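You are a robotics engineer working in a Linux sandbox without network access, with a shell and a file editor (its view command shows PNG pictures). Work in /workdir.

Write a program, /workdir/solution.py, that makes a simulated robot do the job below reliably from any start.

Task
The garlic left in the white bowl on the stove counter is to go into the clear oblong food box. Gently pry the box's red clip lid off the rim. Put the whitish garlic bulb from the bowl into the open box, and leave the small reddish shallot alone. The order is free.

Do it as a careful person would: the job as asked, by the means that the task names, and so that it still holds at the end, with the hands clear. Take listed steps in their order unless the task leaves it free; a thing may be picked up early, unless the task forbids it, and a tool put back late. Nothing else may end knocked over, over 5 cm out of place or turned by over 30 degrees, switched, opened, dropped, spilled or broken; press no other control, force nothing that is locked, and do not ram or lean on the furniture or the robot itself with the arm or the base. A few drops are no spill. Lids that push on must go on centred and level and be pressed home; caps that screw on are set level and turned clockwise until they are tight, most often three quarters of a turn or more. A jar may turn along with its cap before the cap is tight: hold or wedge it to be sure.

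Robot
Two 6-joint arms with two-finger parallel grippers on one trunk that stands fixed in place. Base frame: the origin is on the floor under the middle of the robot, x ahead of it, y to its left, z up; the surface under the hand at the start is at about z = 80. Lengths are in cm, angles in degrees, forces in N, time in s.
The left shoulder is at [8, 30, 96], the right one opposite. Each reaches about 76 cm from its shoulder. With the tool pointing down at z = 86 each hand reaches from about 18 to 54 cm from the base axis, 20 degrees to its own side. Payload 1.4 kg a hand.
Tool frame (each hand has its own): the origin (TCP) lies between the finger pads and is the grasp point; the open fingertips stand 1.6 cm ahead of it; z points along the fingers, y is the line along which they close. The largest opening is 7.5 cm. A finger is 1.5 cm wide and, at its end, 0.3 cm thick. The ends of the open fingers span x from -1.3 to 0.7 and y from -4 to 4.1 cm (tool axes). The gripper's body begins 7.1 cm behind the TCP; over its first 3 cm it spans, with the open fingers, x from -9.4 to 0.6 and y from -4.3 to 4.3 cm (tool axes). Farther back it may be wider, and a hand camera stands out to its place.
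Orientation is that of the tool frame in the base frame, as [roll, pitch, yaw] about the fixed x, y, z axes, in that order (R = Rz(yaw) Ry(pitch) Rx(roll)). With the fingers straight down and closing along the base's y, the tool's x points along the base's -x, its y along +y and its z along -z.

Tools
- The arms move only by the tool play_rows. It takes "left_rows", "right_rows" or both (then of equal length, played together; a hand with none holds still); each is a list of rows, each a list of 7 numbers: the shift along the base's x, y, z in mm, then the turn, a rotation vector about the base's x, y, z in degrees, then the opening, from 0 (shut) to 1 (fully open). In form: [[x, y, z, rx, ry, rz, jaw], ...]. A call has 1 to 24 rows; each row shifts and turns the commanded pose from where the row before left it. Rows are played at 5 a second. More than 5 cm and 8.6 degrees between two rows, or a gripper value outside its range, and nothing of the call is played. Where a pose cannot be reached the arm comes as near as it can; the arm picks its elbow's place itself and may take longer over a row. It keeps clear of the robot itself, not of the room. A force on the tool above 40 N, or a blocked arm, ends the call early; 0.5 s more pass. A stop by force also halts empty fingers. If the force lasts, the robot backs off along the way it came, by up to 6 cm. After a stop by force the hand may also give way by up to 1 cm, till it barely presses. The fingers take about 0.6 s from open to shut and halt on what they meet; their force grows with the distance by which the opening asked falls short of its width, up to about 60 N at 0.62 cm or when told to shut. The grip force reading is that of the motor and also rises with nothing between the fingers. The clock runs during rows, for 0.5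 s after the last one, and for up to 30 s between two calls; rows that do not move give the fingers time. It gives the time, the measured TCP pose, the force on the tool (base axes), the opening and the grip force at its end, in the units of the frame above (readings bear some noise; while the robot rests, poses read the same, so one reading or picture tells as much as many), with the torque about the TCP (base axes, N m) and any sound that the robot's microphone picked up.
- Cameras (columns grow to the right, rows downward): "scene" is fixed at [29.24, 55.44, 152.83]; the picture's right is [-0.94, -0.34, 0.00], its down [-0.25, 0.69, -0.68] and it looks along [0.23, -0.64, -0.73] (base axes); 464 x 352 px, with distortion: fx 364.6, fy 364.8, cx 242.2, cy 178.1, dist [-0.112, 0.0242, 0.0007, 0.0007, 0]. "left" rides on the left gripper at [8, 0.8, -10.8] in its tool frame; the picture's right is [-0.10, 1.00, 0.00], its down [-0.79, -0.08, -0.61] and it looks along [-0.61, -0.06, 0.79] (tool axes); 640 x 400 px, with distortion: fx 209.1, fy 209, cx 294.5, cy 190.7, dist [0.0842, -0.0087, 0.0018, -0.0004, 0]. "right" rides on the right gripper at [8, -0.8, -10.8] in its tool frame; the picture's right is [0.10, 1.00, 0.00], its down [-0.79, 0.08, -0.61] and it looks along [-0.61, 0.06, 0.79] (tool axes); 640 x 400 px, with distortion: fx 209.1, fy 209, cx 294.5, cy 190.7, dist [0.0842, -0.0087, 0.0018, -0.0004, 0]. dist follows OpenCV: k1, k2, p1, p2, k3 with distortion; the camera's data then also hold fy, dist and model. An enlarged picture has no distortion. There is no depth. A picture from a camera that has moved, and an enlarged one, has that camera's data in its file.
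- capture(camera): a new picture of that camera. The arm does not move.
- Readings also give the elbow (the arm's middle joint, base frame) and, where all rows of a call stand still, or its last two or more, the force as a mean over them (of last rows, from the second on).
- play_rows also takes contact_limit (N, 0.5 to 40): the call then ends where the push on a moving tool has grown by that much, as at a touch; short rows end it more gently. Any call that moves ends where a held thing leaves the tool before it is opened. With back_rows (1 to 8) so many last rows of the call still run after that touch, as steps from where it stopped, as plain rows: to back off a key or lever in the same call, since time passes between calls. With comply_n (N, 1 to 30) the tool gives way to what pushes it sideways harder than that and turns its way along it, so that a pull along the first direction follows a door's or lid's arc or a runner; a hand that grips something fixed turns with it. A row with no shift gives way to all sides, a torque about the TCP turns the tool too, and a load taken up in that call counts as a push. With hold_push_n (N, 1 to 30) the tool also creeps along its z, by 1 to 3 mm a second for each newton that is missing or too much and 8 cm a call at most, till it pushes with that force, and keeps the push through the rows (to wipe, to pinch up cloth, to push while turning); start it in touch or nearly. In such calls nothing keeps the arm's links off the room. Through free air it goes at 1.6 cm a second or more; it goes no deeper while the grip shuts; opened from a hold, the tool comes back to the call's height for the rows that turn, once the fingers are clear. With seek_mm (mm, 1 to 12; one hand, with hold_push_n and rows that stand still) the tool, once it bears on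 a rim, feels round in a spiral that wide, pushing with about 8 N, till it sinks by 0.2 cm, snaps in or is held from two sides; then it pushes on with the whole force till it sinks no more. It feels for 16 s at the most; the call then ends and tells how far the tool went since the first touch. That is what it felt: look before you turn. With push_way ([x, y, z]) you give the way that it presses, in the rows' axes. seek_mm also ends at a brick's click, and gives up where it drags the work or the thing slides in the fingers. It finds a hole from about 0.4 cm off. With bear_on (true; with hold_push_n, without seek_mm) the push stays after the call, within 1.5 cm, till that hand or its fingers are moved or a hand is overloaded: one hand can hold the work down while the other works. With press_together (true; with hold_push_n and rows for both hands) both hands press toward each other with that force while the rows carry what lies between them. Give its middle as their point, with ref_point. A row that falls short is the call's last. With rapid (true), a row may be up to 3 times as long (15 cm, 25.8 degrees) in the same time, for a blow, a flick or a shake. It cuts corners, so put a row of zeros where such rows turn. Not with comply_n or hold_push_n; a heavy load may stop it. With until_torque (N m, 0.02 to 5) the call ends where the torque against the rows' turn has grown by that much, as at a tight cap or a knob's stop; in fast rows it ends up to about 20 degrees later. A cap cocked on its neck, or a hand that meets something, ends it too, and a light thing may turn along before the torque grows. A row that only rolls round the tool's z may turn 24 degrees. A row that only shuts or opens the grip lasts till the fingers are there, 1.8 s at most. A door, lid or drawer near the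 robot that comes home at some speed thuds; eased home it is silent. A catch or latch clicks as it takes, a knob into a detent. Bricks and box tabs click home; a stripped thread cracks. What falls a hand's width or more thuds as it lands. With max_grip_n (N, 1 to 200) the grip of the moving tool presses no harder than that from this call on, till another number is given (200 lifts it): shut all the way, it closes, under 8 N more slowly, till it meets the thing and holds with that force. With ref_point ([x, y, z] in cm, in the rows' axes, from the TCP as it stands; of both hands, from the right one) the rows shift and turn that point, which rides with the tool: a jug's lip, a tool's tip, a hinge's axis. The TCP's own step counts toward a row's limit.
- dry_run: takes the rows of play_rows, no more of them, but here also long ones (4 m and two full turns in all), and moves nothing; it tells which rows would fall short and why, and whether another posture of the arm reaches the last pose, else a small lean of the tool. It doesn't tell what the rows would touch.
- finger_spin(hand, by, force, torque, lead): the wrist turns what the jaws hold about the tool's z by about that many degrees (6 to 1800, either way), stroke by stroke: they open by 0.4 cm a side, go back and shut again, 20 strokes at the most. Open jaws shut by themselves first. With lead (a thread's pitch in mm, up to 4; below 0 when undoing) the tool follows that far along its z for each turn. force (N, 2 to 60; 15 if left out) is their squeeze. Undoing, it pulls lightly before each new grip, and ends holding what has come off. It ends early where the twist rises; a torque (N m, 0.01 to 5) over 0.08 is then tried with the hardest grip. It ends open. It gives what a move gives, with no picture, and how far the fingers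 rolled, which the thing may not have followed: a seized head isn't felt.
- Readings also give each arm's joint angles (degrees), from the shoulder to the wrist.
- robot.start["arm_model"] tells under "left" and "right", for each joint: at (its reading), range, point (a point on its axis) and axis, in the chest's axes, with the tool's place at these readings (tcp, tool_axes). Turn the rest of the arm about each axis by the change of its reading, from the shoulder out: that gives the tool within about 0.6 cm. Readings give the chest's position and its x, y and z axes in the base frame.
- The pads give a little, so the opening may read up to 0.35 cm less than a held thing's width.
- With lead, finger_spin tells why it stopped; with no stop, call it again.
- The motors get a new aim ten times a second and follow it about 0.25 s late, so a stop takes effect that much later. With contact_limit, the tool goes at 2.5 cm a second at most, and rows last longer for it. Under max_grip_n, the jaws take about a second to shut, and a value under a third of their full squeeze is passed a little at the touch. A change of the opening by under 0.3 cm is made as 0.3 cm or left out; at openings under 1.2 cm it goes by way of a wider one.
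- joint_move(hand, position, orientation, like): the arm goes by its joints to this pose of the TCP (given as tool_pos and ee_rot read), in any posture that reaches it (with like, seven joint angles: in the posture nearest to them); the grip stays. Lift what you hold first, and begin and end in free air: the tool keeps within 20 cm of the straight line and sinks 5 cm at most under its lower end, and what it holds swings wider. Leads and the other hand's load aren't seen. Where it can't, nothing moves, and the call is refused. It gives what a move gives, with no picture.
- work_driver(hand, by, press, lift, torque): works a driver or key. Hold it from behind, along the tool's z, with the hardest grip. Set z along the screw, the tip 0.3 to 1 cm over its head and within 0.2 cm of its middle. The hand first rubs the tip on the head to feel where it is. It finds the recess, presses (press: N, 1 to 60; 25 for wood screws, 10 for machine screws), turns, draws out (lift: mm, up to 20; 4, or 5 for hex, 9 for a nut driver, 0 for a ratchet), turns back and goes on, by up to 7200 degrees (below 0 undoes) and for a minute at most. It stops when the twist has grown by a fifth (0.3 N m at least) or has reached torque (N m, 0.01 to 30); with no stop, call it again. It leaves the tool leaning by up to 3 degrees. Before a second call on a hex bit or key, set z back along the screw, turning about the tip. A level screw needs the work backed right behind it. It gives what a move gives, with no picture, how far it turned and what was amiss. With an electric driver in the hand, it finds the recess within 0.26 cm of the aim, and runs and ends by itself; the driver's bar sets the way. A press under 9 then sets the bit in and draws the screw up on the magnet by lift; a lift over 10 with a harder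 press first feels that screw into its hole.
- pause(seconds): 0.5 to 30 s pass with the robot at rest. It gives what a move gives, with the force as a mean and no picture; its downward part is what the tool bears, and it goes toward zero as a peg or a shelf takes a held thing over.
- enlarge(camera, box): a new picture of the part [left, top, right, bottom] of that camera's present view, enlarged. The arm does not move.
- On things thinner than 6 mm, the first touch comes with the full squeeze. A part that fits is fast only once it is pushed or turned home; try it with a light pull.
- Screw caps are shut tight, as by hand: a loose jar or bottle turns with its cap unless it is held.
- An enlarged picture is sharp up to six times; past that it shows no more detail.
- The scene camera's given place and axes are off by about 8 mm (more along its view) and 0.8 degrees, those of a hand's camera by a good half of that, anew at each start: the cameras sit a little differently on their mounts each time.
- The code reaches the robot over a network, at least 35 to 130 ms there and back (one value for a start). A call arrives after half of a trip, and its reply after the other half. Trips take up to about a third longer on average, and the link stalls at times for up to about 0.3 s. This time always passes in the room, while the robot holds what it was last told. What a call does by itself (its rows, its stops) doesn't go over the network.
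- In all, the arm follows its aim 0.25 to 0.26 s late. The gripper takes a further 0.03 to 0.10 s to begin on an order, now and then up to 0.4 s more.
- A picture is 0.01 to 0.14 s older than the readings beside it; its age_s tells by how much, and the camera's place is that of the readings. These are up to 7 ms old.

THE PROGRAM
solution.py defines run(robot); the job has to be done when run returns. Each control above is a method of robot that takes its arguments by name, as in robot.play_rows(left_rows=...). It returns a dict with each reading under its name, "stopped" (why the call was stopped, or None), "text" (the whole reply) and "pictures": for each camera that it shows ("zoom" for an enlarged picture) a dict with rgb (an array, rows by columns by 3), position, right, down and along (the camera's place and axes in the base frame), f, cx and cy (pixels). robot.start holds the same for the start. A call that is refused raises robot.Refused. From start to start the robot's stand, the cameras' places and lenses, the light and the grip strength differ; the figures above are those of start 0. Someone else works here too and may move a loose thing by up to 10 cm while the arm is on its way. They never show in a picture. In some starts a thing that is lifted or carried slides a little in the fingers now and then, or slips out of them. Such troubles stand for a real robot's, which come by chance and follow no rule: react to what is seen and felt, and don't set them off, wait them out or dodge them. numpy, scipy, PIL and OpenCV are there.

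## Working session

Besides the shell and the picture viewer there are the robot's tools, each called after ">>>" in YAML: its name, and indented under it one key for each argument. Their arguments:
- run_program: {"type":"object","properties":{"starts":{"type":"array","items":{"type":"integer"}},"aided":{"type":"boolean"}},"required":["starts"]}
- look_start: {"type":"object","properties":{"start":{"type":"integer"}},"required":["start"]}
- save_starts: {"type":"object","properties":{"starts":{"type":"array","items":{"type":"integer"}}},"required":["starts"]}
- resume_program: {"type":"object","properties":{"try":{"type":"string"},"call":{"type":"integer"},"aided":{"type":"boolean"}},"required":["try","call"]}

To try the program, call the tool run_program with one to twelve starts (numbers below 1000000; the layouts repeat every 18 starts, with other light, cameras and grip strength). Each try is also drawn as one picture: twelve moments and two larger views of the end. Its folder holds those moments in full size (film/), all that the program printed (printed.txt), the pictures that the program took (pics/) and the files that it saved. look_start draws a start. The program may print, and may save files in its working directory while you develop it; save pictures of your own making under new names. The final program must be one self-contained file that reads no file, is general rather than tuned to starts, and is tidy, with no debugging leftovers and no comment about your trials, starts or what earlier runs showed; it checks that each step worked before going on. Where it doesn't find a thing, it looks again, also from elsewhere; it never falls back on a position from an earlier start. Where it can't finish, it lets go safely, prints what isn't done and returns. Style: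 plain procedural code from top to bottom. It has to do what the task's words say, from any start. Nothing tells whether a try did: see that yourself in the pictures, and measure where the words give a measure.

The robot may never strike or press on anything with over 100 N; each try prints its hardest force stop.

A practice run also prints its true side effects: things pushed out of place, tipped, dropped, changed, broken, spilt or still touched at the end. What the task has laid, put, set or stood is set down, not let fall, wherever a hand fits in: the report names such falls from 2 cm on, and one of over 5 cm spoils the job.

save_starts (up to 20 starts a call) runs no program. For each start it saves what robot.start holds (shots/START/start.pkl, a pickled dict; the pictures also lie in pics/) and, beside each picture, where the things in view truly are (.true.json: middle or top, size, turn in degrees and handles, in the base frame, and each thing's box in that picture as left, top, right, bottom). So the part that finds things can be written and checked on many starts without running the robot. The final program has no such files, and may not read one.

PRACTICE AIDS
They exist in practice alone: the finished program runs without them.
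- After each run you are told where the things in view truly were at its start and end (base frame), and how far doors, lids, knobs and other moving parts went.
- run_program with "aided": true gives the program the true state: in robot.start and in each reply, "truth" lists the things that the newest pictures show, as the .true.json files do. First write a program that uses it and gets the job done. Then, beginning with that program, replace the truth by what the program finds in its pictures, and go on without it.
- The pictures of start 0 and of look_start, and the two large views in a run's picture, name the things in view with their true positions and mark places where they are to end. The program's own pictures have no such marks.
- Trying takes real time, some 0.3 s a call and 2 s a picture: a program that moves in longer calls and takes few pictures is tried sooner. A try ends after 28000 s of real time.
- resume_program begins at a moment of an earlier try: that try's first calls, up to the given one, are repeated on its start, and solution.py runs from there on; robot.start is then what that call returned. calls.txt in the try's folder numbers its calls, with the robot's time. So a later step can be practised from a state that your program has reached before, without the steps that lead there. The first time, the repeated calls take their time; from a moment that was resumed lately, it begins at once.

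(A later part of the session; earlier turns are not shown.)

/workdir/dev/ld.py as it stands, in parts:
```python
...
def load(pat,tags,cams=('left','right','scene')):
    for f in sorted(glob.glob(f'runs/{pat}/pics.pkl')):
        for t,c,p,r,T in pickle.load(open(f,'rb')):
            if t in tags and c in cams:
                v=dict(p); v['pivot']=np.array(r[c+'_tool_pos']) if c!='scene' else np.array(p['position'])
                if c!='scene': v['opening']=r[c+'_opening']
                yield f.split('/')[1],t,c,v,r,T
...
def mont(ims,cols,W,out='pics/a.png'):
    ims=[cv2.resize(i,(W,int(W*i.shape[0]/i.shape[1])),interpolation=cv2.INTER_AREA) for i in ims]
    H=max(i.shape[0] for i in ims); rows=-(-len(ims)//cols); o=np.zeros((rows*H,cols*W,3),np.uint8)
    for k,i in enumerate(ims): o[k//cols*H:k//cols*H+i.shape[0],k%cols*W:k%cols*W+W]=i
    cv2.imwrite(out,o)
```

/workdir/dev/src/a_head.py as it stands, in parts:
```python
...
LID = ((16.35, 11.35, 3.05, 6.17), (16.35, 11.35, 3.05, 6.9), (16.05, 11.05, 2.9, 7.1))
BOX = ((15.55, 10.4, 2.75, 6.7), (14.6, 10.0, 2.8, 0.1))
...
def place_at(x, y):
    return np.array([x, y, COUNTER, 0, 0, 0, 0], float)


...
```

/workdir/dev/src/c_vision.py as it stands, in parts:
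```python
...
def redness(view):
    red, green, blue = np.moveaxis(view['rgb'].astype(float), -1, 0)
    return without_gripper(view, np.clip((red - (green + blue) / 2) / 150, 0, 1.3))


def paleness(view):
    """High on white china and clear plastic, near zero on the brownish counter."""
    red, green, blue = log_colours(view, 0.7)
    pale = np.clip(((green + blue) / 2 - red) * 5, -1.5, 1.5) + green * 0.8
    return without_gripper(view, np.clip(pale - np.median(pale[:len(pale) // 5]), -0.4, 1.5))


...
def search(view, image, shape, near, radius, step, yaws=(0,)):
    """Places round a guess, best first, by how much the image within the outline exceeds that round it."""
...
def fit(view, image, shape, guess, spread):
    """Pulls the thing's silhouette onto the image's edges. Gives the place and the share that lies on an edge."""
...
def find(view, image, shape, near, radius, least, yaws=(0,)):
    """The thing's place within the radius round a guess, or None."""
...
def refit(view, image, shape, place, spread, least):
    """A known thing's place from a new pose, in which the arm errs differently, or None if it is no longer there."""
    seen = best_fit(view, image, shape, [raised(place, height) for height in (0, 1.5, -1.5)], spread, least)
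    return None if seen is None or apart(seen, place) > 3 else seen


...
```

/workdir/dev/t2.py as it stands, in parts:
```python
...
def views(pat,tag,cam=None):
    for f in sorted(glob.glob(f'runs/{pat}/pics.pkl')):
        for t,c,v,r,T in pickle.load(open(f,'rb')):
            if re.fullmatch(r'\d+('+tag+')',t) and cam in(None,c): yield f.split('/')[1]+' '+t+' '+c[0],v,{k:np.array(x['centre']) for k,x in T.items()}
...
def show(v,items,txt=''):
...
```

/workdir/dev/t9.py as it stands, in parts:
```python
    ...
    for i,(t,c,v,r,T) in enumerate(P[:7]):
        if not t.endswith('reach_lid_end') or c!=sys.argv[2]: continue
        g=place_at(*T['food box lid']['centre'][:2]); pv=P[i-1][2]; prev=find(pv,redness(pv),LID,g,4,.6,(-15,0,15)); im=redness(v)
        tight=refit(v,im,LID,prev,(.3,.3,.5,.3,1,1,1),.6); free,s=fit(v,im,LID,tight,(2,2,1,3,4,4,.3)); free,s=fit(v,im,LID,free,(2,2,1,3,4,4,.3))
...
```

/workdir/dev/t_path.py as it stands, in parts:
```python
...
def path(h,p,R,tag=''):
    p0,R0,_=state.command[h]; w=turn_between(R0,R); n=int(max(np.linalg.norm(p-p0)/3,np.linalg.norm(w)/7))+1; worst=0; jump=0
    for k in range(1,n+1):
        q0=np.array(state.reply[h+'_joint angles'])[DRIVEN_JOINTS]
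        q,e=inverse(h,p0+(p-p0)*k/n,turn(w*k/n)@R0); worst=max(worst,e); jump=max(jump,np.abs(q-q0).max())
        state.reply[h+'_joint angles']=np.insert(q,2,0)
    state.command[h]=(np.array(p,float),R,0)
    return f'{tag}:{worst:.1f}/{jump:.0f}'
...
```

View /workdir/pics/a.png

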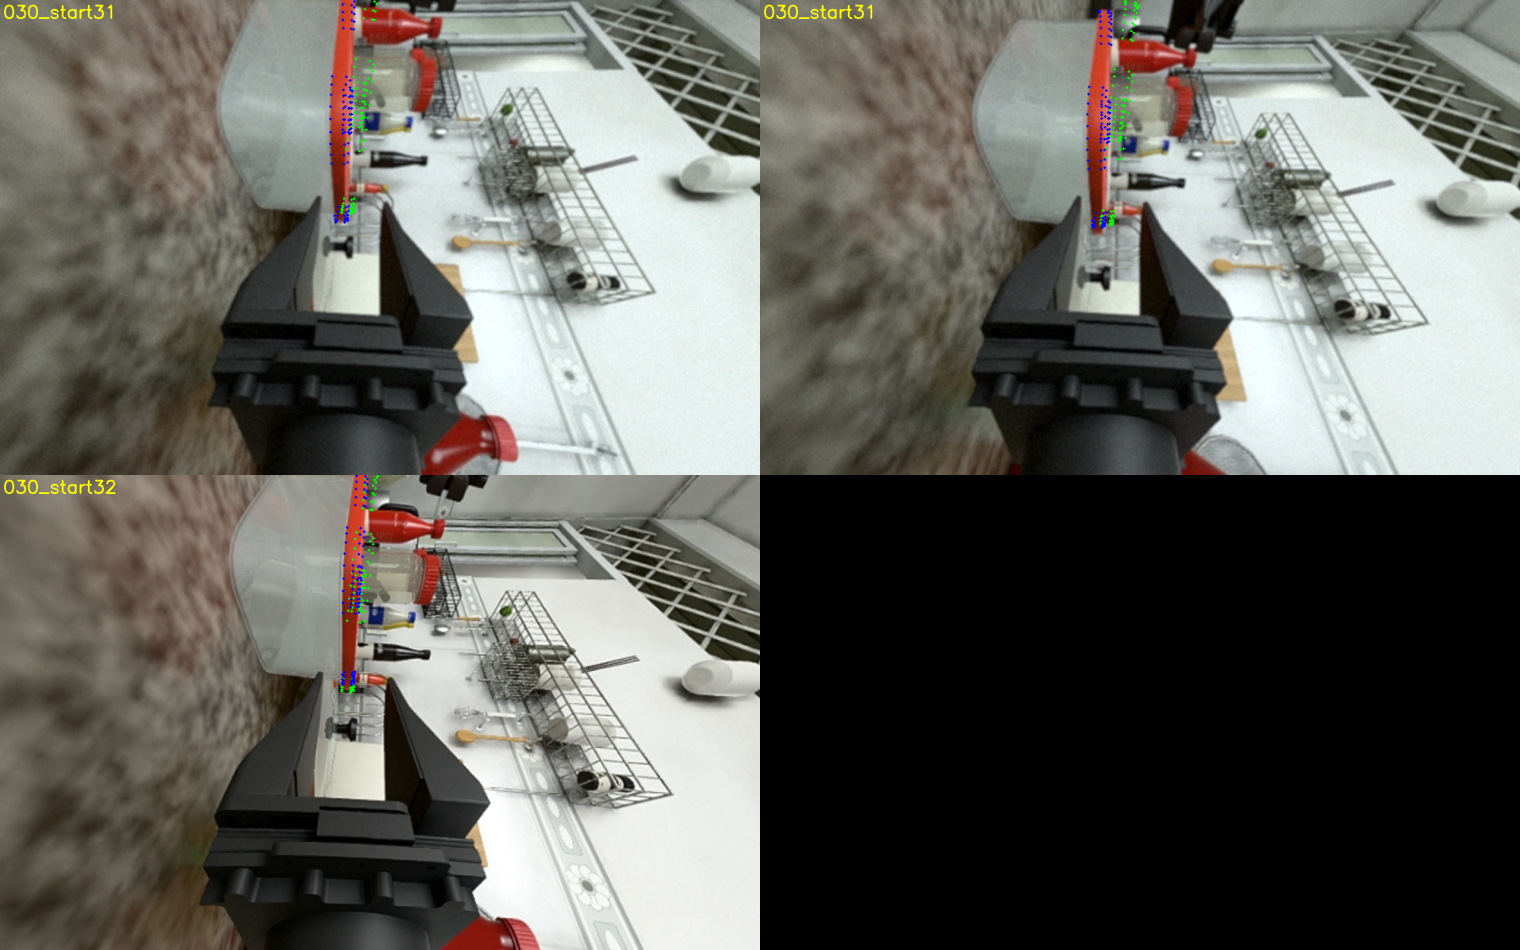

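```bash
cd /workdir && cat > dev/t10.py <<'E'
import sys; sys.path.insert(0,'dev')
from t2 import *
WALLS=((15.3,10.4,2.75,6.15),BOX[1]); ims=[]
for f in sorted(glob.glob('runs/02[1246]*/pics.pkl')+glob.glob('runs/030*/pics.pkl')):
    P=pickle.load(open(f,'rb')); L=open(f.replace('pics.pkl','log.txt')).read().split('\n')
    for i,(t,c,v,r,T) in enumerate(P[:8]):
        if not t.endswith('reach_lid_end') or c!=sys.argv[1]: continue
        g=place_at(*T['food box lid']['centre'][:2]); pv=P[i-1][2]; prev=find(pv,redness(pv),LID,g,4,.6,(-15,0,15))
        tight=refit(v,redness(v),LID,prev,(.3,.3,.5,.3,1,1,1),.6); start=np.r_[prev[:2],tight[2:]]
        b,s=fit(v,paleness(v),WALLS,start,(1.5,1.5,.2,.5,.5,.5,.3))
        j=next(k for k,l in enumerate(L) if l.startswith('look '+t)); row=[l for l in L[j:j+6] if l[:1].isdigit()][0 if c=='right' else 1]
        y=float(re.search(r' L\[([^\]]*)\]',row)[1].split()[1])
        print(f.split('/')[1],'lid',(tight-prev)[:3],'box',(b-prev)[:3],round(s,2),'pushed',round(y-g[1],1)); ims.append(show(v,[(WALLS,b)],f.split('/')[1]))
mont(ims[-4:],2,640)
E
python dev/t10.py right
```

```text
021_start3 lid [-0.2  0.4 -0. ] box [-0.3  1.6 -0.2] 0.86 pushed 0.2
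022_start0 lid [ 0.2  0.4 -0.2] box [ 0.6  1.9 -0.5] 0.83 pushed 0.0
022_start1 lid [0.1 0.4 0. ] box [ 0.2  1.2 -0. ] 0.92 pushed 0.4
022_start4 lid [ 0.2  0.3 -0.1] box [ 0.8  1.7 -0.5] 0.73 pushed 0.1
022_start5 lid [-0.1  0.1 -0.6] box [ 0.3  1.1 -0.9] 0.59 pushed 0.6
022_start7 lid [ 0.1  0.3 -0. ] box [ 0.1  1.7 -0.2] 0.89 pushed 0.3
022_start8 lid [ 0.2  0.5 -0. ] box [ 0.5  1.7 -0.2] 0.75 pushed 0.0
024_start18 lid [ 0.2  0.4 -0.3] box [ 0.7  1.8 -0.6] 0.71 pushed 0.0
024_start19 lid [0.1 0.2 0. ] box [ 0.4  1.4 -0.3] 0.7 pushed 0.6
024_start20 lid [ 0.1  0.4 -0.1] box [ 0.6  1.6 -0.4] 0.61 pushed 0.0
024_start21 lid [-0.3  0.3 -0.3] box [ 0.1  1.6 -0.6] 0.66 pushed 0.0
024_start22 lid [ 0.2  0.3 -0.3] box [ 0.4  1.3 -0.5] 0.8 pushed 1.5
024_start23 lid [-0.   0.2 -0.2] box [ 0.1  1.1 -0.3] 0.66 pushed 0.8
026_start21 lid [-0.3  0.2 -0.3] box [ 0.1  1.6 -0.6] 0.6 pushed 0.0
026_start21 lid [-0.1  0.5 -0.2] box [ 0.   1.5 -0.5] 0.75 pushed 0.1
026_start22 lid [ 0.1  0.3 -0.3] box [ 0.4  1.4 -0.6] 0.83 pushed 1.5
026_start24 lid [0.2 0.3 0. ] box [ 0.6  1.5 -0.2] 0.85 pushed 0.4
030_start31 lid [ 0.2 -0.2 -0.6] box [ 1.5  0.9 -1.1] 0.55 pushed 2.4
030_start31 lid [ 0.3 -0.1 -0.7] box [ 0.4 -0.5 -0.5] 0.65 pushed 2.2
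030_start32 lid [ 0.   0.3 -0.1] box [ 0.3  1.3 -0.4] 0.64 pushed 0.5
030_start32 lid [-0.1  0.1 -0.2] box [ 0.4  2.2 -0.7] 0.63 pushed 0.7
```

View /workdir/pics/a.png

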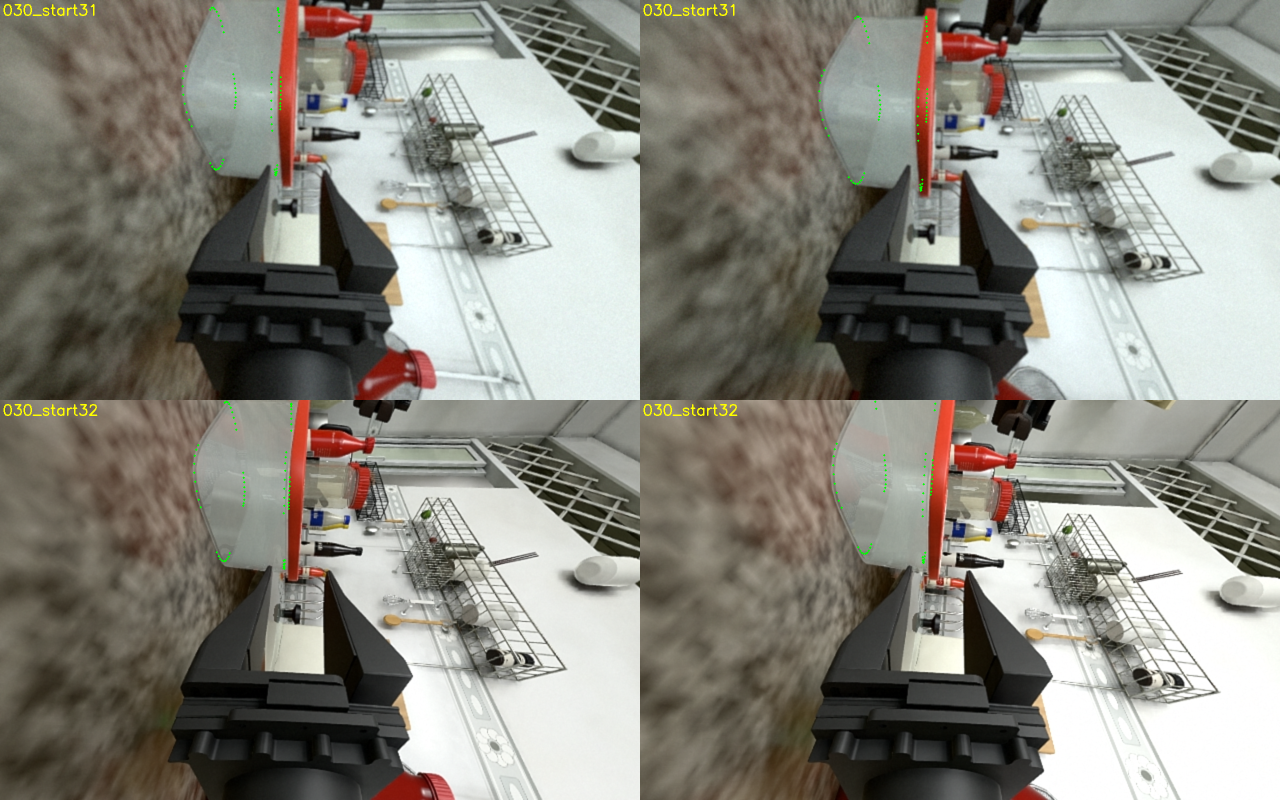

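```bash
cd /workdir; wc -l dev/src/*.py; cat dev/src/a_head.py dev/src/b_arms.py
```

```text
   88 dev/src/a_head.py
  143 dev/src/b_arms.py
  189 dev/src/c_vision.py
  416 dev/src/d_steps.py
   15 dev/src/drop.py
   17 dev/src/droplid.py
   55 dev/src/shim.py
  923 total
"""Pry the red clip lid off the food box, then set the garlic bulb from the bowl down in the box.

The right hand pinches the lid's lip at one end of the box. The left hand presses its shut
fingertips against the wall under the lip at the other end and spreads them till the lid pops.

Lengths are in cm, angles in degrees, forces in N. A "place" is what one hand's camera tells of a
thing: [x, y, height of the counter, yaw, lean about x, y, z]. The lean is the small turn by which
that hand's true axes differ from its readings.
"""
from itertools import product
from types import SimpleNamespace

import cv2
import numpy as np
from scipy.ndimage import map_coordinates
from scipy.optimize import least_squares
from scipy.spatial.transform import Rotation

COUNTER = 80.0
FULL_OPENING = 7.5
TIP_AHEAD = 1.6
CAMERA_MOUNT = np.array([8.0, 0.0, -10.8])
DRIVEN_JOINTS = [0, 1, 3, 4, 5, 6]
JOINT_STIFFNESS = np.array([80.0, 80.0, 80.0, 40.0, 10.0, 10.0])  # N m per radian
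UP = np.array([0.0, 0.0, 1.0])
SIDE = {'left': 1, 'right': -1}
LOOKOUTS = (('right', 44, -26), ('left', 48, 16), ('right', 50, -8), ('left', 44, 0))
ATTEMPTS = 6

# Outlines of the things, level by level: length, width, corner radius, height over the counter.
LID = ((16.35, 11.35, 3.05, 6.17), (16.35, 11.35, 3.05, 6.9), (16.05, 11.05, 2.9, 7.1))
BOX = ((15.55, 10.4, 2.75, 6.7), (14.6, 10.0, 2.8, 0.1))
BOWL = ((16.6, 16.6, 8.3, 7.2), (16.6, 16.6, 8.3, 6.9), (12.6, 12.6, 6.3, 3.6), (6.6, 6.6, 3.3, 0.0))
GARLIC = ((2.8, 2.8, 1.4, 0.7), (4.1, 4.1, 2.05, 1.9), (2.8, 2.8, 1.4, 3.3))
GARLIC_RADIUS = 2.1
BOWL_FLOOR = 1.4
BOX_FLOOR = 0.4
CARRY_HEIGHT = 12.0
GARLIC_JAW = 0.85

# Points on the outside of the hand, opened for the garlic, and on its camera (tool axes).
OPEN_HAND = np.array([(0.7, side * (3.5 + back / 3), TIP_AHEAD - back) for side in (-1, 1) for back in range(0, 10, 2)]
                     + [(4.0, 0.0, -10.8), (9.5, 0.0, -10.8)])

state = SimpleNamespace()


# ---------------------------------------------------------------- geometry

def turn(vector):
    return Rotation.from_rotvec(np.array(vector, float), degrees=True).as_matrix()


def turn_between(start, end):
    return Rotation.from_matrix(end @ start.T).as_rotvec(degrees=True)


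def heading(azimuth):
    return turn(UP * azimuth)[:, 0]


def hand_axes(azimuth, dip, roll=0):
    """Tool axes with the fingers pointing along the azimuth, dipped below the level."""
    return turn(UP * azimuth) @ turn([0, 90 + dip, 0]) @ turn(UP * roll)


def point_at(place, offset):
    """The point at an offset given in the thing's own axes."""
    return place[:3] + turn(UP * place[3]) @ np.array(offset, float)


def axes_at(place, azimuth, dip, roll=0):
    """The axes to command so that the hand truly stands so against the thing."""
    return turn(place[4:]).T @ hand_axes(place[3] + azimuth, dip, roll)


def place_at(x, y):
    return np.array([x, y, COUNTER, 0, 0, 0, 0], float)


def raised(place, height):
    return place + np.r_[0, 0, height, 0, 0, 0, 0]


def apart(a, b):
    return np.linalg.norm(a[:2] - b[:2])


# ---------------------------------------------------------------- arms

def measured(hand):
    axes = Rotation.from_euler('xyz', state.reply[hand + '_ee_rot'], degrees=True).as_matrix()
    return np.array(state.reply[hand + '_tool_pos'], float), axes


def opening(hand):
    return state.reply[hand + '_opening']


def forward(hand, angles):
    """The TCP, the tool axes and the Jacobian (metres, radians) at these angles of the driven joints."""
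    start = state.robot.start
    model = start['arm_model'][hand]
    rotation, shift = np.array(start['chest axes']).T, np.array(start['chest position'])
    axes, points = [], []
    for joint, angle in zip(DRIVEN_JOINTS, angles):
        axis, point = np.array(model['axis'][joint]), np.array(model['point'][joint])
        axes.append(rotation @ axis)
        points.append(rotation @ point + shift)
        step = turn(axis * (angle - model['at'][joint]))
        shift = shift + rotation @ (point - step @ point)
        rotation = rotation @ step
    tcp = rotation @ model['tcp'] + shift
    jacobian = np.hstack([np.cross(axes, (tcp - points) / 100), axes]).T
    return tcp, rotation @ np.array(model['tool_axes']).T, jacobian


def inverse(hand, position, axes):
    """The joint angles that come nearest to a pose, and by how much they miss it."""
    low, high = np.array(state.robot.start['arm_model'][hand]['range'])[DRIVEN_JOINTS].T
    now = np.array(state.reply[hand + '_joint angles'])[DRIVEN_JOINTS]

    def misfit(angles):
        tcp, tool, _ = forward(hand, angles)
        return np.r_[tcp - position, 0.3 * turn_between(axes, tool)]

    solved = least_squares(misfit, np.clip(now, low + 0.1, high - 0.1), bounds=(low, high), max_nfev=30)
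    return solved.x, np.linalg.norm(solved.fun)


def bearing(hand, point):
    """The direction of a point from the shoulder."""
    x, y = point[:2] - state.robot.start['arm_model'][hand]['point'][0][:2]
    return np.degrees(np.arctan2(y, x))


def within_reach(hand, position, axes):
    return inverse(hand, position + 1.2 * heading(bearing(hand, position)), axes)[1] < 0.15


def steepest(hand, position, azimuth, most, place):
    """The axes with the greatest dip, up to the most, that reach the position; the place tells the hand's lean."""
    for dip in range(most, 24, -2):
        axes = turn(place[4:]).T @ hand_axes(azimuth, dip)
        if within_reach(hand, position, axes):
            break
    return axes


def pushing(hand, position, axes, force):
    """The pose to command so that the soft joints hold this pose while the fingertips push with the force."""
    angles, _ = inverse(hand, position, axes)
    wrench = np.r_[force, np.cross(axes[:, 2] * TIP_AHEAD / 100, force)]
    torques = forward(hand, angles)[2].T @ wrench
    return forward(hand, angles + np.degrees(torques / JOINT_STIFFNESS))[:2]


def play(rows, options):
    try:
        state.reply = state.robot.play_rows(**rows, **options)
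    except state.robot.Refused as refusal:
        print('A move was refused:', refusal)
        return False
    state.popped = state.popped or 'pop' in str(state.reply.get('heard'))
    return not state.reply['stopped'] and 'out of reach' not in state.reply['text']


def move(goals, step=3.0, swing=7.0, hold=0, **options):
    """Moves the hands straight to {hand: (position, axes, jaw)}; None keeps a value. True if it ran to its end."""
    targets, count = {}, 1
    for hand, goal in goals.items():
        before = state.command[hand]
        position, axes, jaw = (old if new is None else new for old, new in zip(before, goal))
        shift, twist = position - before[0], turn_between(before[1], axes)
        count = max(count, int(np.ceil(max(np.linalg.norm(shift) / step, np.linalg.norm(twist) / swing))))
        targets[hand] = (np.array(position, float), axes, float(jaw)), np.r_[shift * 10, twist]
    rows = {hand: [(way / count).tolist() + [goal[2]]] * count + [[0.0] * 6 + [goal[2]]] * hold
            for hand, (goal, way) in targets.items()}
    for first in range(0, count + hold, 24):
        if not play({hand + '_rows': rows[hand][first:first + 24] for hand in rows}, options):
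            for hand, (goal, _) in targets.items():
                state.command[hand] = (*measured(hand), goal[2])
            return False
    for hand, (goal, _) in targets.items():
        state.command[hand] = goal
    return True


def go(hand, position=None, axes=None, jaw=None, **options):
    return move({hand: (position, axes, jaw)}, **options)


def nudge(hand, shift, axes=None, jaw=None, **options):
    return go(hand, state.command[hand][0] + shift, axes, jaw, **options)


def advance(hand, position, axes=None, **options):
    """A short move that carries over the present gap between command and tool."""
    return nudge(hand, position - measured(hand)[0], axes, step=1.0, **options)


def settle(hand, position, axes, jaw=None):
    """Goes to a pose and makes up for where the soft joints come to rest."""
    if not go(hand, position, axes, jaw):
        return False
    reached, tool = measured(hand)
    if np.linalg.norm(position - reached) < 0.25:
        return True
    return nudge(hand, 0.9 * (position - reached), turn(0.7 * turn_between(tool, axes)) @ axes)


def rise(hand, height, axes=None):
    """Straight up to at least this height over the counter."""
    missing = COUNTER + height - state.command[hand][0][2]
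    if missing > 0.5:
        nudge(hand, UP * missing, axes)


def travel(hand, position, axes):
    """A move of an empty hand through free air: straight, or by the joints where their limits bar that way."""
    if go(hand, position, axes) or state.reply['stopped'] or np.linalg.norm(position - measured(hand)[0]) < 3:
        return
    orientation = Rotation.from_matrix(axes).as_euler('xyz', degrees=True)
    try:
        state.reply = state.robot.joint_move(hand=hand, position=position.tolist(), orientation=orientation.tolist(),
                                             like=list(state.reply[hand + '_joint angles']))
    except state.robot.Refused as refusal:
        print('A move was refused:', refusal)
    state.command[hand] = (*measured(hand), state.command[hand][2])
```

```bash
cd /workdir; cat dev/src/d_steps.py
```

```text
def survey(shape, feature, least, yaws=(0,)):
    """Looks over the counter from one lookout after another. Gives the thing's place, or None, and the last view."""
    for hand, x, y in LOOKOUTS:
        view = look_at(hand, np.array([x, y, COUNTER]), 21)
        place = find(view, feature(view), shape, place_at(55, 0), 36, least, yaws)
        if place is not None:
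            break
        park(hand)
    return place, view


def park(hand):
    rise(hand, 11)
    travel(hand, np.array([38.0, 30.0 * SIDE[hand], COUNTER + 20]), hand_axes(0, 80))


# ---------------------------------------------------------------- the lid

def free_spot(view, lid):
    """A bare patch of counter to the right of the box where the right hand can lay the lid."""
    spots = np.array([np.r_[lid[:3] + distance * heading(azimuth), yaw, lid[4:]]
                      for distance in (22, 25) for azimuth in range(-160, -19, 8) for yaw in (-10, -25, -40)])
    patch = np.array([(x, y, 0) for x in np.linspace(-7.5, 7.5, 9) for y in np.linspace(-14, 10, 13)])
    flat = project(view, placed(patch, spots), lid[4:])
    red, green, blue = log_colours(view, 3)
    oddness = 0
    for image, tolerance in ((green, 0.5), (red - green, 0.15), (blue - green, 0.15)):
        values = sample(view, without_gripper(view, image), flat)
        oddness = np.maximum(oddness, np.abs(values - np.nanmedian(values)) / tolerance)
    clutter = np.where(np.isnan(oddness), 0.15, oddness > 1).mean(axis=1)
    detour = np.linalg.norm(spots[:, :2] - lid[:2] - [0, -22], axis=1) + np.abs(spots[:, 3] + 25) / 5
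    for spot in spots[np.argsort(clutter + 0.006 * detour)]:
        behind = point_at(spot, [-2, -13, 3])
        if behind[0] > 35 and within_reach('right', behind, axes_at(spot, 74, 20, 90)):
            return spot
    return None


def hover_pose(hand, lid):
    side = SIDE[hand]
    position = point_at(lid, [-5, 13 * side, 14.6])
    for azimuth in range(66, 30, -6):
        if within_reach(hand, position, hand_axes(lid[3] - (azimuth + 3) * side, 15, -90 * side)):
            break
    return position, hand_axes(lid[3] - azimuth * side, 15, -90 * side)


def sight_lid(hand, lid):
    """Looks at the lid from over this hand's end of it, following it till it is where it was expected."""
    for _ in range(3):
        travel(hand, *hover_pose(hand, lid))
        view = look(hand)
        seen = find(view, redness(view), LID, lid, 14, 0.75, range(-30, 31, 15))
        if seen is None or apart(seen, lid) < 4:
            return seen
        lid = seen
    return None


def reach_lid_end(hand, lid, tip, least_dip):
    """Brings the fingertips to a point at this hand's end of the box. Gives their azimuth, or None."""
    side = SIDE[hand]
    stances = sorted(product(range(74, 40, -4), range(least_dip, least_dip + 19, 3)), key=lambda s: 2.5 * s[1] - s[0])
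    for azimuth, dip in stances:
        position = point_at(lid, tip) - TIP_AHEAD * hand_axes(lid[3] - azimuth * side, dip)[:, 2]
        short = position + 3 * side * heading(lid[3] + 90)
        if within_reach(hand, short, axes_at(lid, -(azimuth + 3) * side, dip, -90 * side)):
            break
    if not settle(hand, short, axes_at(lid, -azimuth * side, dip, -90 * side)):
        return None
    view = look(hand)
    seen = refit(view, redness(view), LID, lid, (0.3, 0.3, 0.5, 0.3, 1, 1, 1), 0.6)
    if seen is None:
        return None
    shift = (seen - lid)[:3]
    shift[:2] -= np.clip(shift[:2], -0.5, 0.5)  # so flat a view tells the height well, the rest only roughly
    return -azimuth * side if advance(hand, position + shift) else None


def leave_lid_end(hand, lid):
    nudge(hand, 4 * SIDE[hand] * heading(lid[3] + 90) + UP, step=2.0)
    go(hand, *hover_pose(hand, lid))


def pinch_lid(lid, depth):
    """The right hand takes the lid's lip between its fingertips, this far in from its edge."""
    go('right', jaw=0.5, max_grip_n=200)
    if reach_lid_end('right', lid, [-0.3, depth - LID[0][0] / 2, 6.65], 3) is None:
        return False
    go('right', jaw=0, hold=3, max_grip_n=30)
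    return holds_lid()


def holds_lid():
    return 0.5 < opening('right') < 1.4


def squeeze(poses, along, force, jaw, **options):
    """Both hands hold their poses and press the box between them."""
    left = pushing('left', *poses['left'], -force * along)
    right = pushing('right', *poses['right'], force * along - UP)
    return move({'left': (*left, jaw), 'right': (*right, 0)}, step=1.0, swing=2.0, **options)


def pry_lid(lid, force):
    """The left fingers hook under the lip and spread: one keeps its hold on the wall, the other lifts the lid."""
    lid = sight_lid('left', lid)
    if lid is None:
        return
    along = heading(lid[3] + 90)
    azimuth = reach_lid_end('left', lid, [-0.3, 7.5, 5.3], 8)
    if azimuth is not None:
        poses = {hand: measured(hand) for hand in SIDE}
        touch = poses['left']
        most_above = touch[0][2] - poses['right'][0][2] + 3.3  # keeps the lifted box from tilting far
        squeeze(poses, along, 6, 0)
        poses['left'] = touch[0] - 0.5 * along + 3.7 * UP, axes_at(lid, azimuth, -1, -90)
        squeeze(poses, along, 8, 0)
        squeeze(poses, along, force, 0)
        jaw = 0
        while not state.popped and jaw < 0.33 and holds_lid():
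            jaw += 0.044
            too_high = measured('left')[0][2] - measured('right')[0][2] - most_above
            poses['left'] = poses['left'][0] - max(too_high, 0) * UP, poses['left'][1]
            squeeze(poses, along, min(force + 16 * jaw, 23), jaw, hold=1)
        jaw += 0.1 if state.popped else 0
        squeeze(poses, along, 8, jaw)
        poses['left'] = touch[0] - 0.2 * along + 0.5 * UP, touch[1]
        squeeze(poses, along, 5, jaw)
        squeeze(poses, along, 0, jaw)
    leave_lid_end('left', lid)


def lay_lid(lid, spot):
    """Lifts the loose lid clear of the rim and lays it on the spot, far end first."""
    grip, axes = measured('right')
    offset = turn(UP * -lid[3]) @ (grip - lid[:3]) * [1, 1, 0]
    azimuth = np.degrees(np.arctan2(axes[1, 2], axes[0, 2])) - lid[3]
    spot = np.r_[spot[:2], lid[2], spot[3], lid[4:]]
    way = ((state.command['right'][0] + 3.5 * UP, None, 1.0, 30),
           (point_at(lid, offset + [0, -3, 15.5]), axes_at(lid, azimuth - 2, 12, 90), 1.5, 30),
           (point_at(spot, offset + 14.5 * UP), axes_at(spot, azimuth, 20, 90), 2.0, 30),
           (point_at(spot, offset + 1.8 * UP), None, 1.0, 10))
    for position, axes, step, grip_force in way:
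        if holds_lid():
            go('right', position, axes, step=step, swing=5.0, max_grip_n=grip_force)
    let_go_of_lid()


def let_go_of_lid():
    go('right', jaw=0.3, hold=2, max_grip_n=200)
    nudge('right', -4 * state.command['right'][1][:, 2], step=1.0)
    rise('right', 13, hand_axes(52, 20, 90))


def inspect_box(box):
    """The open box's place as the right hand sees it from above, or None, and the view."""
    view = look_at('right', box[:3], 19)
    return find(view, paleness(view), BOX, place_at(*box[:2]), 14, 0.7, range(-45, 46, 15)), view


def covered_share(view, box):
    """How much of the box's mouth the red lid hides."""
    mouth = np.array([(x, y, BOX[0][3]) for x in np.linspace(-4, 4, 5) for y in np.linspace(-6.5, 6.5, 9)])
    return np.mean(sample(view, redness(view), project(view, placed(mouth, box), box[4:])) > 0.4)


def open_box():
    """Pries the lid off and lays it aside. Gives the open box's place, or None."""
    lid, force = None, 14
    for attempt in range(ATTEMPTS):
        if lid is None:
            lid, view = survey(LID, redness, 0.75, range(-90, 90, 15))
            if lid is None:
                print('The lid is not to be seen.')
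                return None
            surveyed, spot = lid, free_spot(view, lid)
            if spot is None:
                print('There is no room for the lid.')
                return None
        move({hand: (*hover_pose(hand, lid), 0) for hand in SIDE})
        lid = sight_lid('right', lid)
        if lid is None or apart(lid, surveyed) > 5:
            lid = None
            park('left')
            continue
        if pinch_lid(lid, 1.5 if attempt else 0.93) and not state.popped:
            pry_lid(lid, force)
            force = min(force + 3, 21)
        if not (state.popped and holds_lid()):
            let_go_of_lid()
            continue
        lay_lid(lid, spot)
        box, view = inspect_box(lid)
        box = lid if box is None else box
        cover = covered_share(view, box)
        if cover < 0.1:
            return box
        lid = find(view, redness(view), LID, place_at(*box[:2]), 8, 0.75, range(-45, 46, 15))
        if lid is None and cover < 0.6:
            print('The lid slipped out of the fingers and leans on the box.')
            return box
    print('The lid did not come off.')
    return None


# ---------------------------------------------------------------- the garlic

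def spot_garlic(view, place, floor, radius, least):
    """The garlic's place on a floor of this height, within the radius round a place, or None."""
    places, scores = search(view, pinkness(view), GARLIC, raised(place, floor), radius, max(0.3, radius / 40))
    return raised(places[0], -floor) if scores[0] > least else None


def sight_bowl(bowl):
    """Looks into the bowl with the left hand, first from well back. Gives its place, or None, and the view."""
    go('left', jaw=0)
    for height, most in ((20, 45), (16, 57), (16, 57)):
        view = look_at('left', bowl[:3] + 2 * UP, height, most)
        seen = find(view, paleness(view), BOWL, bowl, 14, 0.75)
        if seen is None or (most > 45 and apart(seen, bowl) < 3):
            break
        bowl = seen
    return seen, view


def hover_over(garlic, azimuth, most):
    """The pose from which the left hand goes down to the garlic."""
    over = garlic[:3] + CARRY_HEIGHT * UP - 4 * heading(azimuth)
    return over, steepest('left', over, azimuth, most, garlic)


def holds_garlic():
    return 3.2 < opening('left') < 5.2 and state.command['left'][2] == 0


def grip_garlic(garlic, floor, azimuth, most):
    """Takes the garlic from a floor of this height and lifts it. Gives where and how it was taken, or None."""
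    centre = garlic[:3] + (floor + GARLIC_RADIUS) * UP
    over = hover_over(garlic, azimuth, most)
    advance('left', centre - 0.7 * UP, steepest('left', centre, azimuth, most, garlic))
    go('left', jaw=0, hold=5, max_grip_n=20)
    grip = measured('left')
    if not holds_garlic():
        go('left', jaw=GARLIC_JAW, hold=2, max_grip_n=200)
    go('left', *over, step=1.5)
    taken = SimpleNamespace(place=garlic, over=over, grip=grip, height=grip[0][2] - garlic[2] - floor)
    return taken if holds_garlic() else None


def take_from_bowl(garlic, bowl):
    """Aims a little inward of the garlic, so that the fingers keep off the bowl's wall."""
    azimuth, offset = bearing('left', garlic), 0.65 * (garlic - bowl)
    if not settle('left', *hover_over(bowl + offset, azimuth, 56), GARLIC_JAW):
        return None
    view = look('left')
    bowl = refit(view, paleness(view), BOWL, bowl, (1, 1, 1, 1, 2, 2, 1), 0.6)
    return None if bowl is None else grip_garlic(bowl + offset, BOWL_FLOOR, azimuth, 56)


def clearance(points, shape, place):
    """How far the points keep out of a thing; below zero where one is in it."""
    *sizes, heights = np.array(sorted(shape, key=lambda level: level[3])).T
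    local = (points - place[:3]) @ turn(UP * place[3])
    length, width, radius = (np.interp(local[:, 2], heights, size) for size in sizes)
    beyond = np.abs(local[:, :2]) - np.c_[width / 2 - radius, length / 2 - radius]
    aside = np.linalg.norm(np.maximum(beyond, 0), axis=1) + np.minimum(beyond.max(axis=1), 0) - radius
    return np.maximum(aside, local[:, 2] - heights[-1]).min()


def clearest_azimuth(garlic, bowl, box):
    """From which way the open left hand best passes the bowl and the box to a garlic on the counter."""
    centre = garlic[:3] + GARLIC_RADIUS * UP
    ratings = {}
    for aside in range(-48, 49, 12):
        azimuth = bearing('left', centre) + aside
        axes = steepest('left', centre, azimuth, 70, garlic)
        if within_reach('left', centre, axes):
            points = centre + OPEN_HAND @ axes.T
            room = min(clearance(points, BOWL, bowl), clearance(points, BOX, box), 1.5)
            ratings[azimuth] = room - 0.01 * abs(aside)
    return max(ratings, key=ratings.get, default=bearing('left', centre))


def sight_on_counter(view, garlic, bowl, box):
    """The places of a garlic on the counter, of the bowl and of the box, the nearer of which tells the height."""
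    pale = paleness(view)
    seen = find(view, pale, BOWL, bowl, 5, 0.7), find(view, pale, BOX, box, 8, 0.7, range(-30, 31, 15))
    marks = [place for place in seen if place is not None]
    level = min(marks, key=lambda place: apart(place, garlic), default=garlic)
    garlic = spot_garlic(view, np.r_[garlic[:2], level[2:]], 0, 6, 0.5)
    return garlic, *(old if new is None else new for old, new in zip((bowl, box), seen))


def take_from_counter(bowl, box):
    """Looks for the garlic on the counter round the bowl and the box, from several sides, and takes it."""
    middle = (bowl[:2] + box[:2]) / 2
    for hand, shift in (('left', (-5, 2)), ('right', (-3, -3)), ('left', (-14, 6)), ('right', (-14, -16))):
        region = place_at(*(middle + shift))
        garlic = spot_garlic(look_at(hand, region[:3], 21, 66), region, 0, 26, 0.35)
        if hand == 'right':
            park('right')
        if garlic is not None:
            garlic, bowl, box = sight_on_counter(look_at('left', garlic[:3], 18, 63), garlic, bowl, box)
        if garlic is not None:
            azimuth = clearest_azimuth(garlic, bowl, box)
            if not settle('left', *hover_over(garlic, azimuth, 70), GARLIC_JAW):
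                return None
            garlic, _, _ = sight_on_counter(look('left'), garlic, bowl, box)
            return None if garlic is None else grip_garlic(garlic, 0, azimuth, 70)
        park('left')
    return None


def release_garlic(over):
    go('left', jaw=min(opening('left') / FULL_OPENING + 0.15, 1), hold=2, max_grip_n=200)
    go('left', *over, step=1.5)


def sight_box(box):
    """Carries the garlic to the left end of the box and looks for the box. Gives its place, or None."""
    for height in (CARRY_HEIGHT, CARRY_HEIGHT + 4, CARRY_HEIGHT + 8):
        beside = box[:3] + height * UP + 14 * heading(115)
        go('left', beside, steepest('left', beside, -50, 46, box), step=2.0, swing=5.0)
        if not holds_garlic():
            return None
        view = look('left')
        seen = find(view, paleness(view), BOX, box, 14, 0.7, range(-45, 46, 15))
        if seen is not None:
            return seen
    return None


def set_garlic_down(box, height):
    """Lowers the garlic, held at this height over its underside, onto the floor of the box. True once let go there."""
    over = point_at(box, [0.6, 0, CARRY_HEIGHT - 0.5])
    high_axes = steepest('left', over, box[3] - 15, 54, box)
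    go('left', over, high_axes, step=2.0, swing=5.0)
    if not holds_garlic():
        return False
    view = look('left')
    box = refit(view, paleness(view), BOX, box, (1.5, 1.5, 0.5, 4, 1, 1, 1), 0.45)
    if box is None:
        return False
    down = point_at(box, [0.6, 0, np.clip(height, 1.5, 3) - 0.3])
    advance('left', np.r_[down[:2], measured('left')[0][2] - 1.5])
    if holds_garlic():
        advance('left', down, steepest('left', down, box[3] - 15, 54, box))
    if not holds_garlic():
        return False
    release_garlic((over + UP, high_axes))
    return True


def carry_garlic(taken, box):
    """Sets the held garlic down in the box or, failing that, back where it was taken."""
    for _ in range(3):
        seen = sight_box(np.r_[box[:2], taken.place[2], box[3], taken.place[4:]])
        if seen is not None and set_garlic_down(seen, taken.height):
            return
        if not holds_garlic():
            print('The garlic slipped out of the fingers.')
            return
    go('left', *taken.over, step=2.0)
    go('left', *taken.grip, step=1.0)
    release_garlic(taken.over)


def lies_in_box(view, box):
    garlic = spot_garlic(view, box, BOX_FLOOR, 7.5, 0.22)
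    return garlic is not None and clearance(garlic[None, :3] + GARLIC_RADIUS * UP, BOX, box) < -1.2


def fill_box(bowl, box):
    """Brings the garlic from the bowl into the box. True once it is seen to lie there."""
    for _ in range(ATTEMPTS):
        if bowl is None:
            park('left')
            bowl, _ = survey(BOWL, paleness, 0.8)
            park('right')
            if bowl is None:
                print('The bowl is not to be seen.')
                return False
        bowl, view = sight_bowl(bowl)
        if bowl is None:
            continue
        garlic = spot_garlic(view, bowl, BOWL_FLOOR, 4.5, 0.15)
        taken = take_from_counter(bowl, box) if garlic is None else take_from_bowl(garlic, bowl)
        if taken is not None:
            carry_garlic(taken, box)
        park('left')
        seen, view = inspect_box(box)
        park('right')
        if seen is not None and lies_in_box(view, seen):
            return True
        box = box if seen is None else seen
    return False


# ---------------------------------------------------------------- the job

def run(robot):
    state.robot, state.reply, state.popped = robot, robot.start, False
    state.command = {hand: (*measured(hand), 1.0) for hand in SIDE}
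    move({hand: (measured(hand)[0] + 8 * UP, None, 0) for hand in SIDE})
    bowl, _ = survey(BOWL, paleness, 0.8)
    box = open_box()
    park('right')
    if box is None:
        print('Not done: the box is not open, and the garlic is still in the bowl.')
    elif fill_box(bowl, box):
        print('Done: the lid is off and the garlic lies in the box.')
        return
    else:
        print('Not done: the lid is off, but the garlic is not seen in the box.')
    park('left')
```

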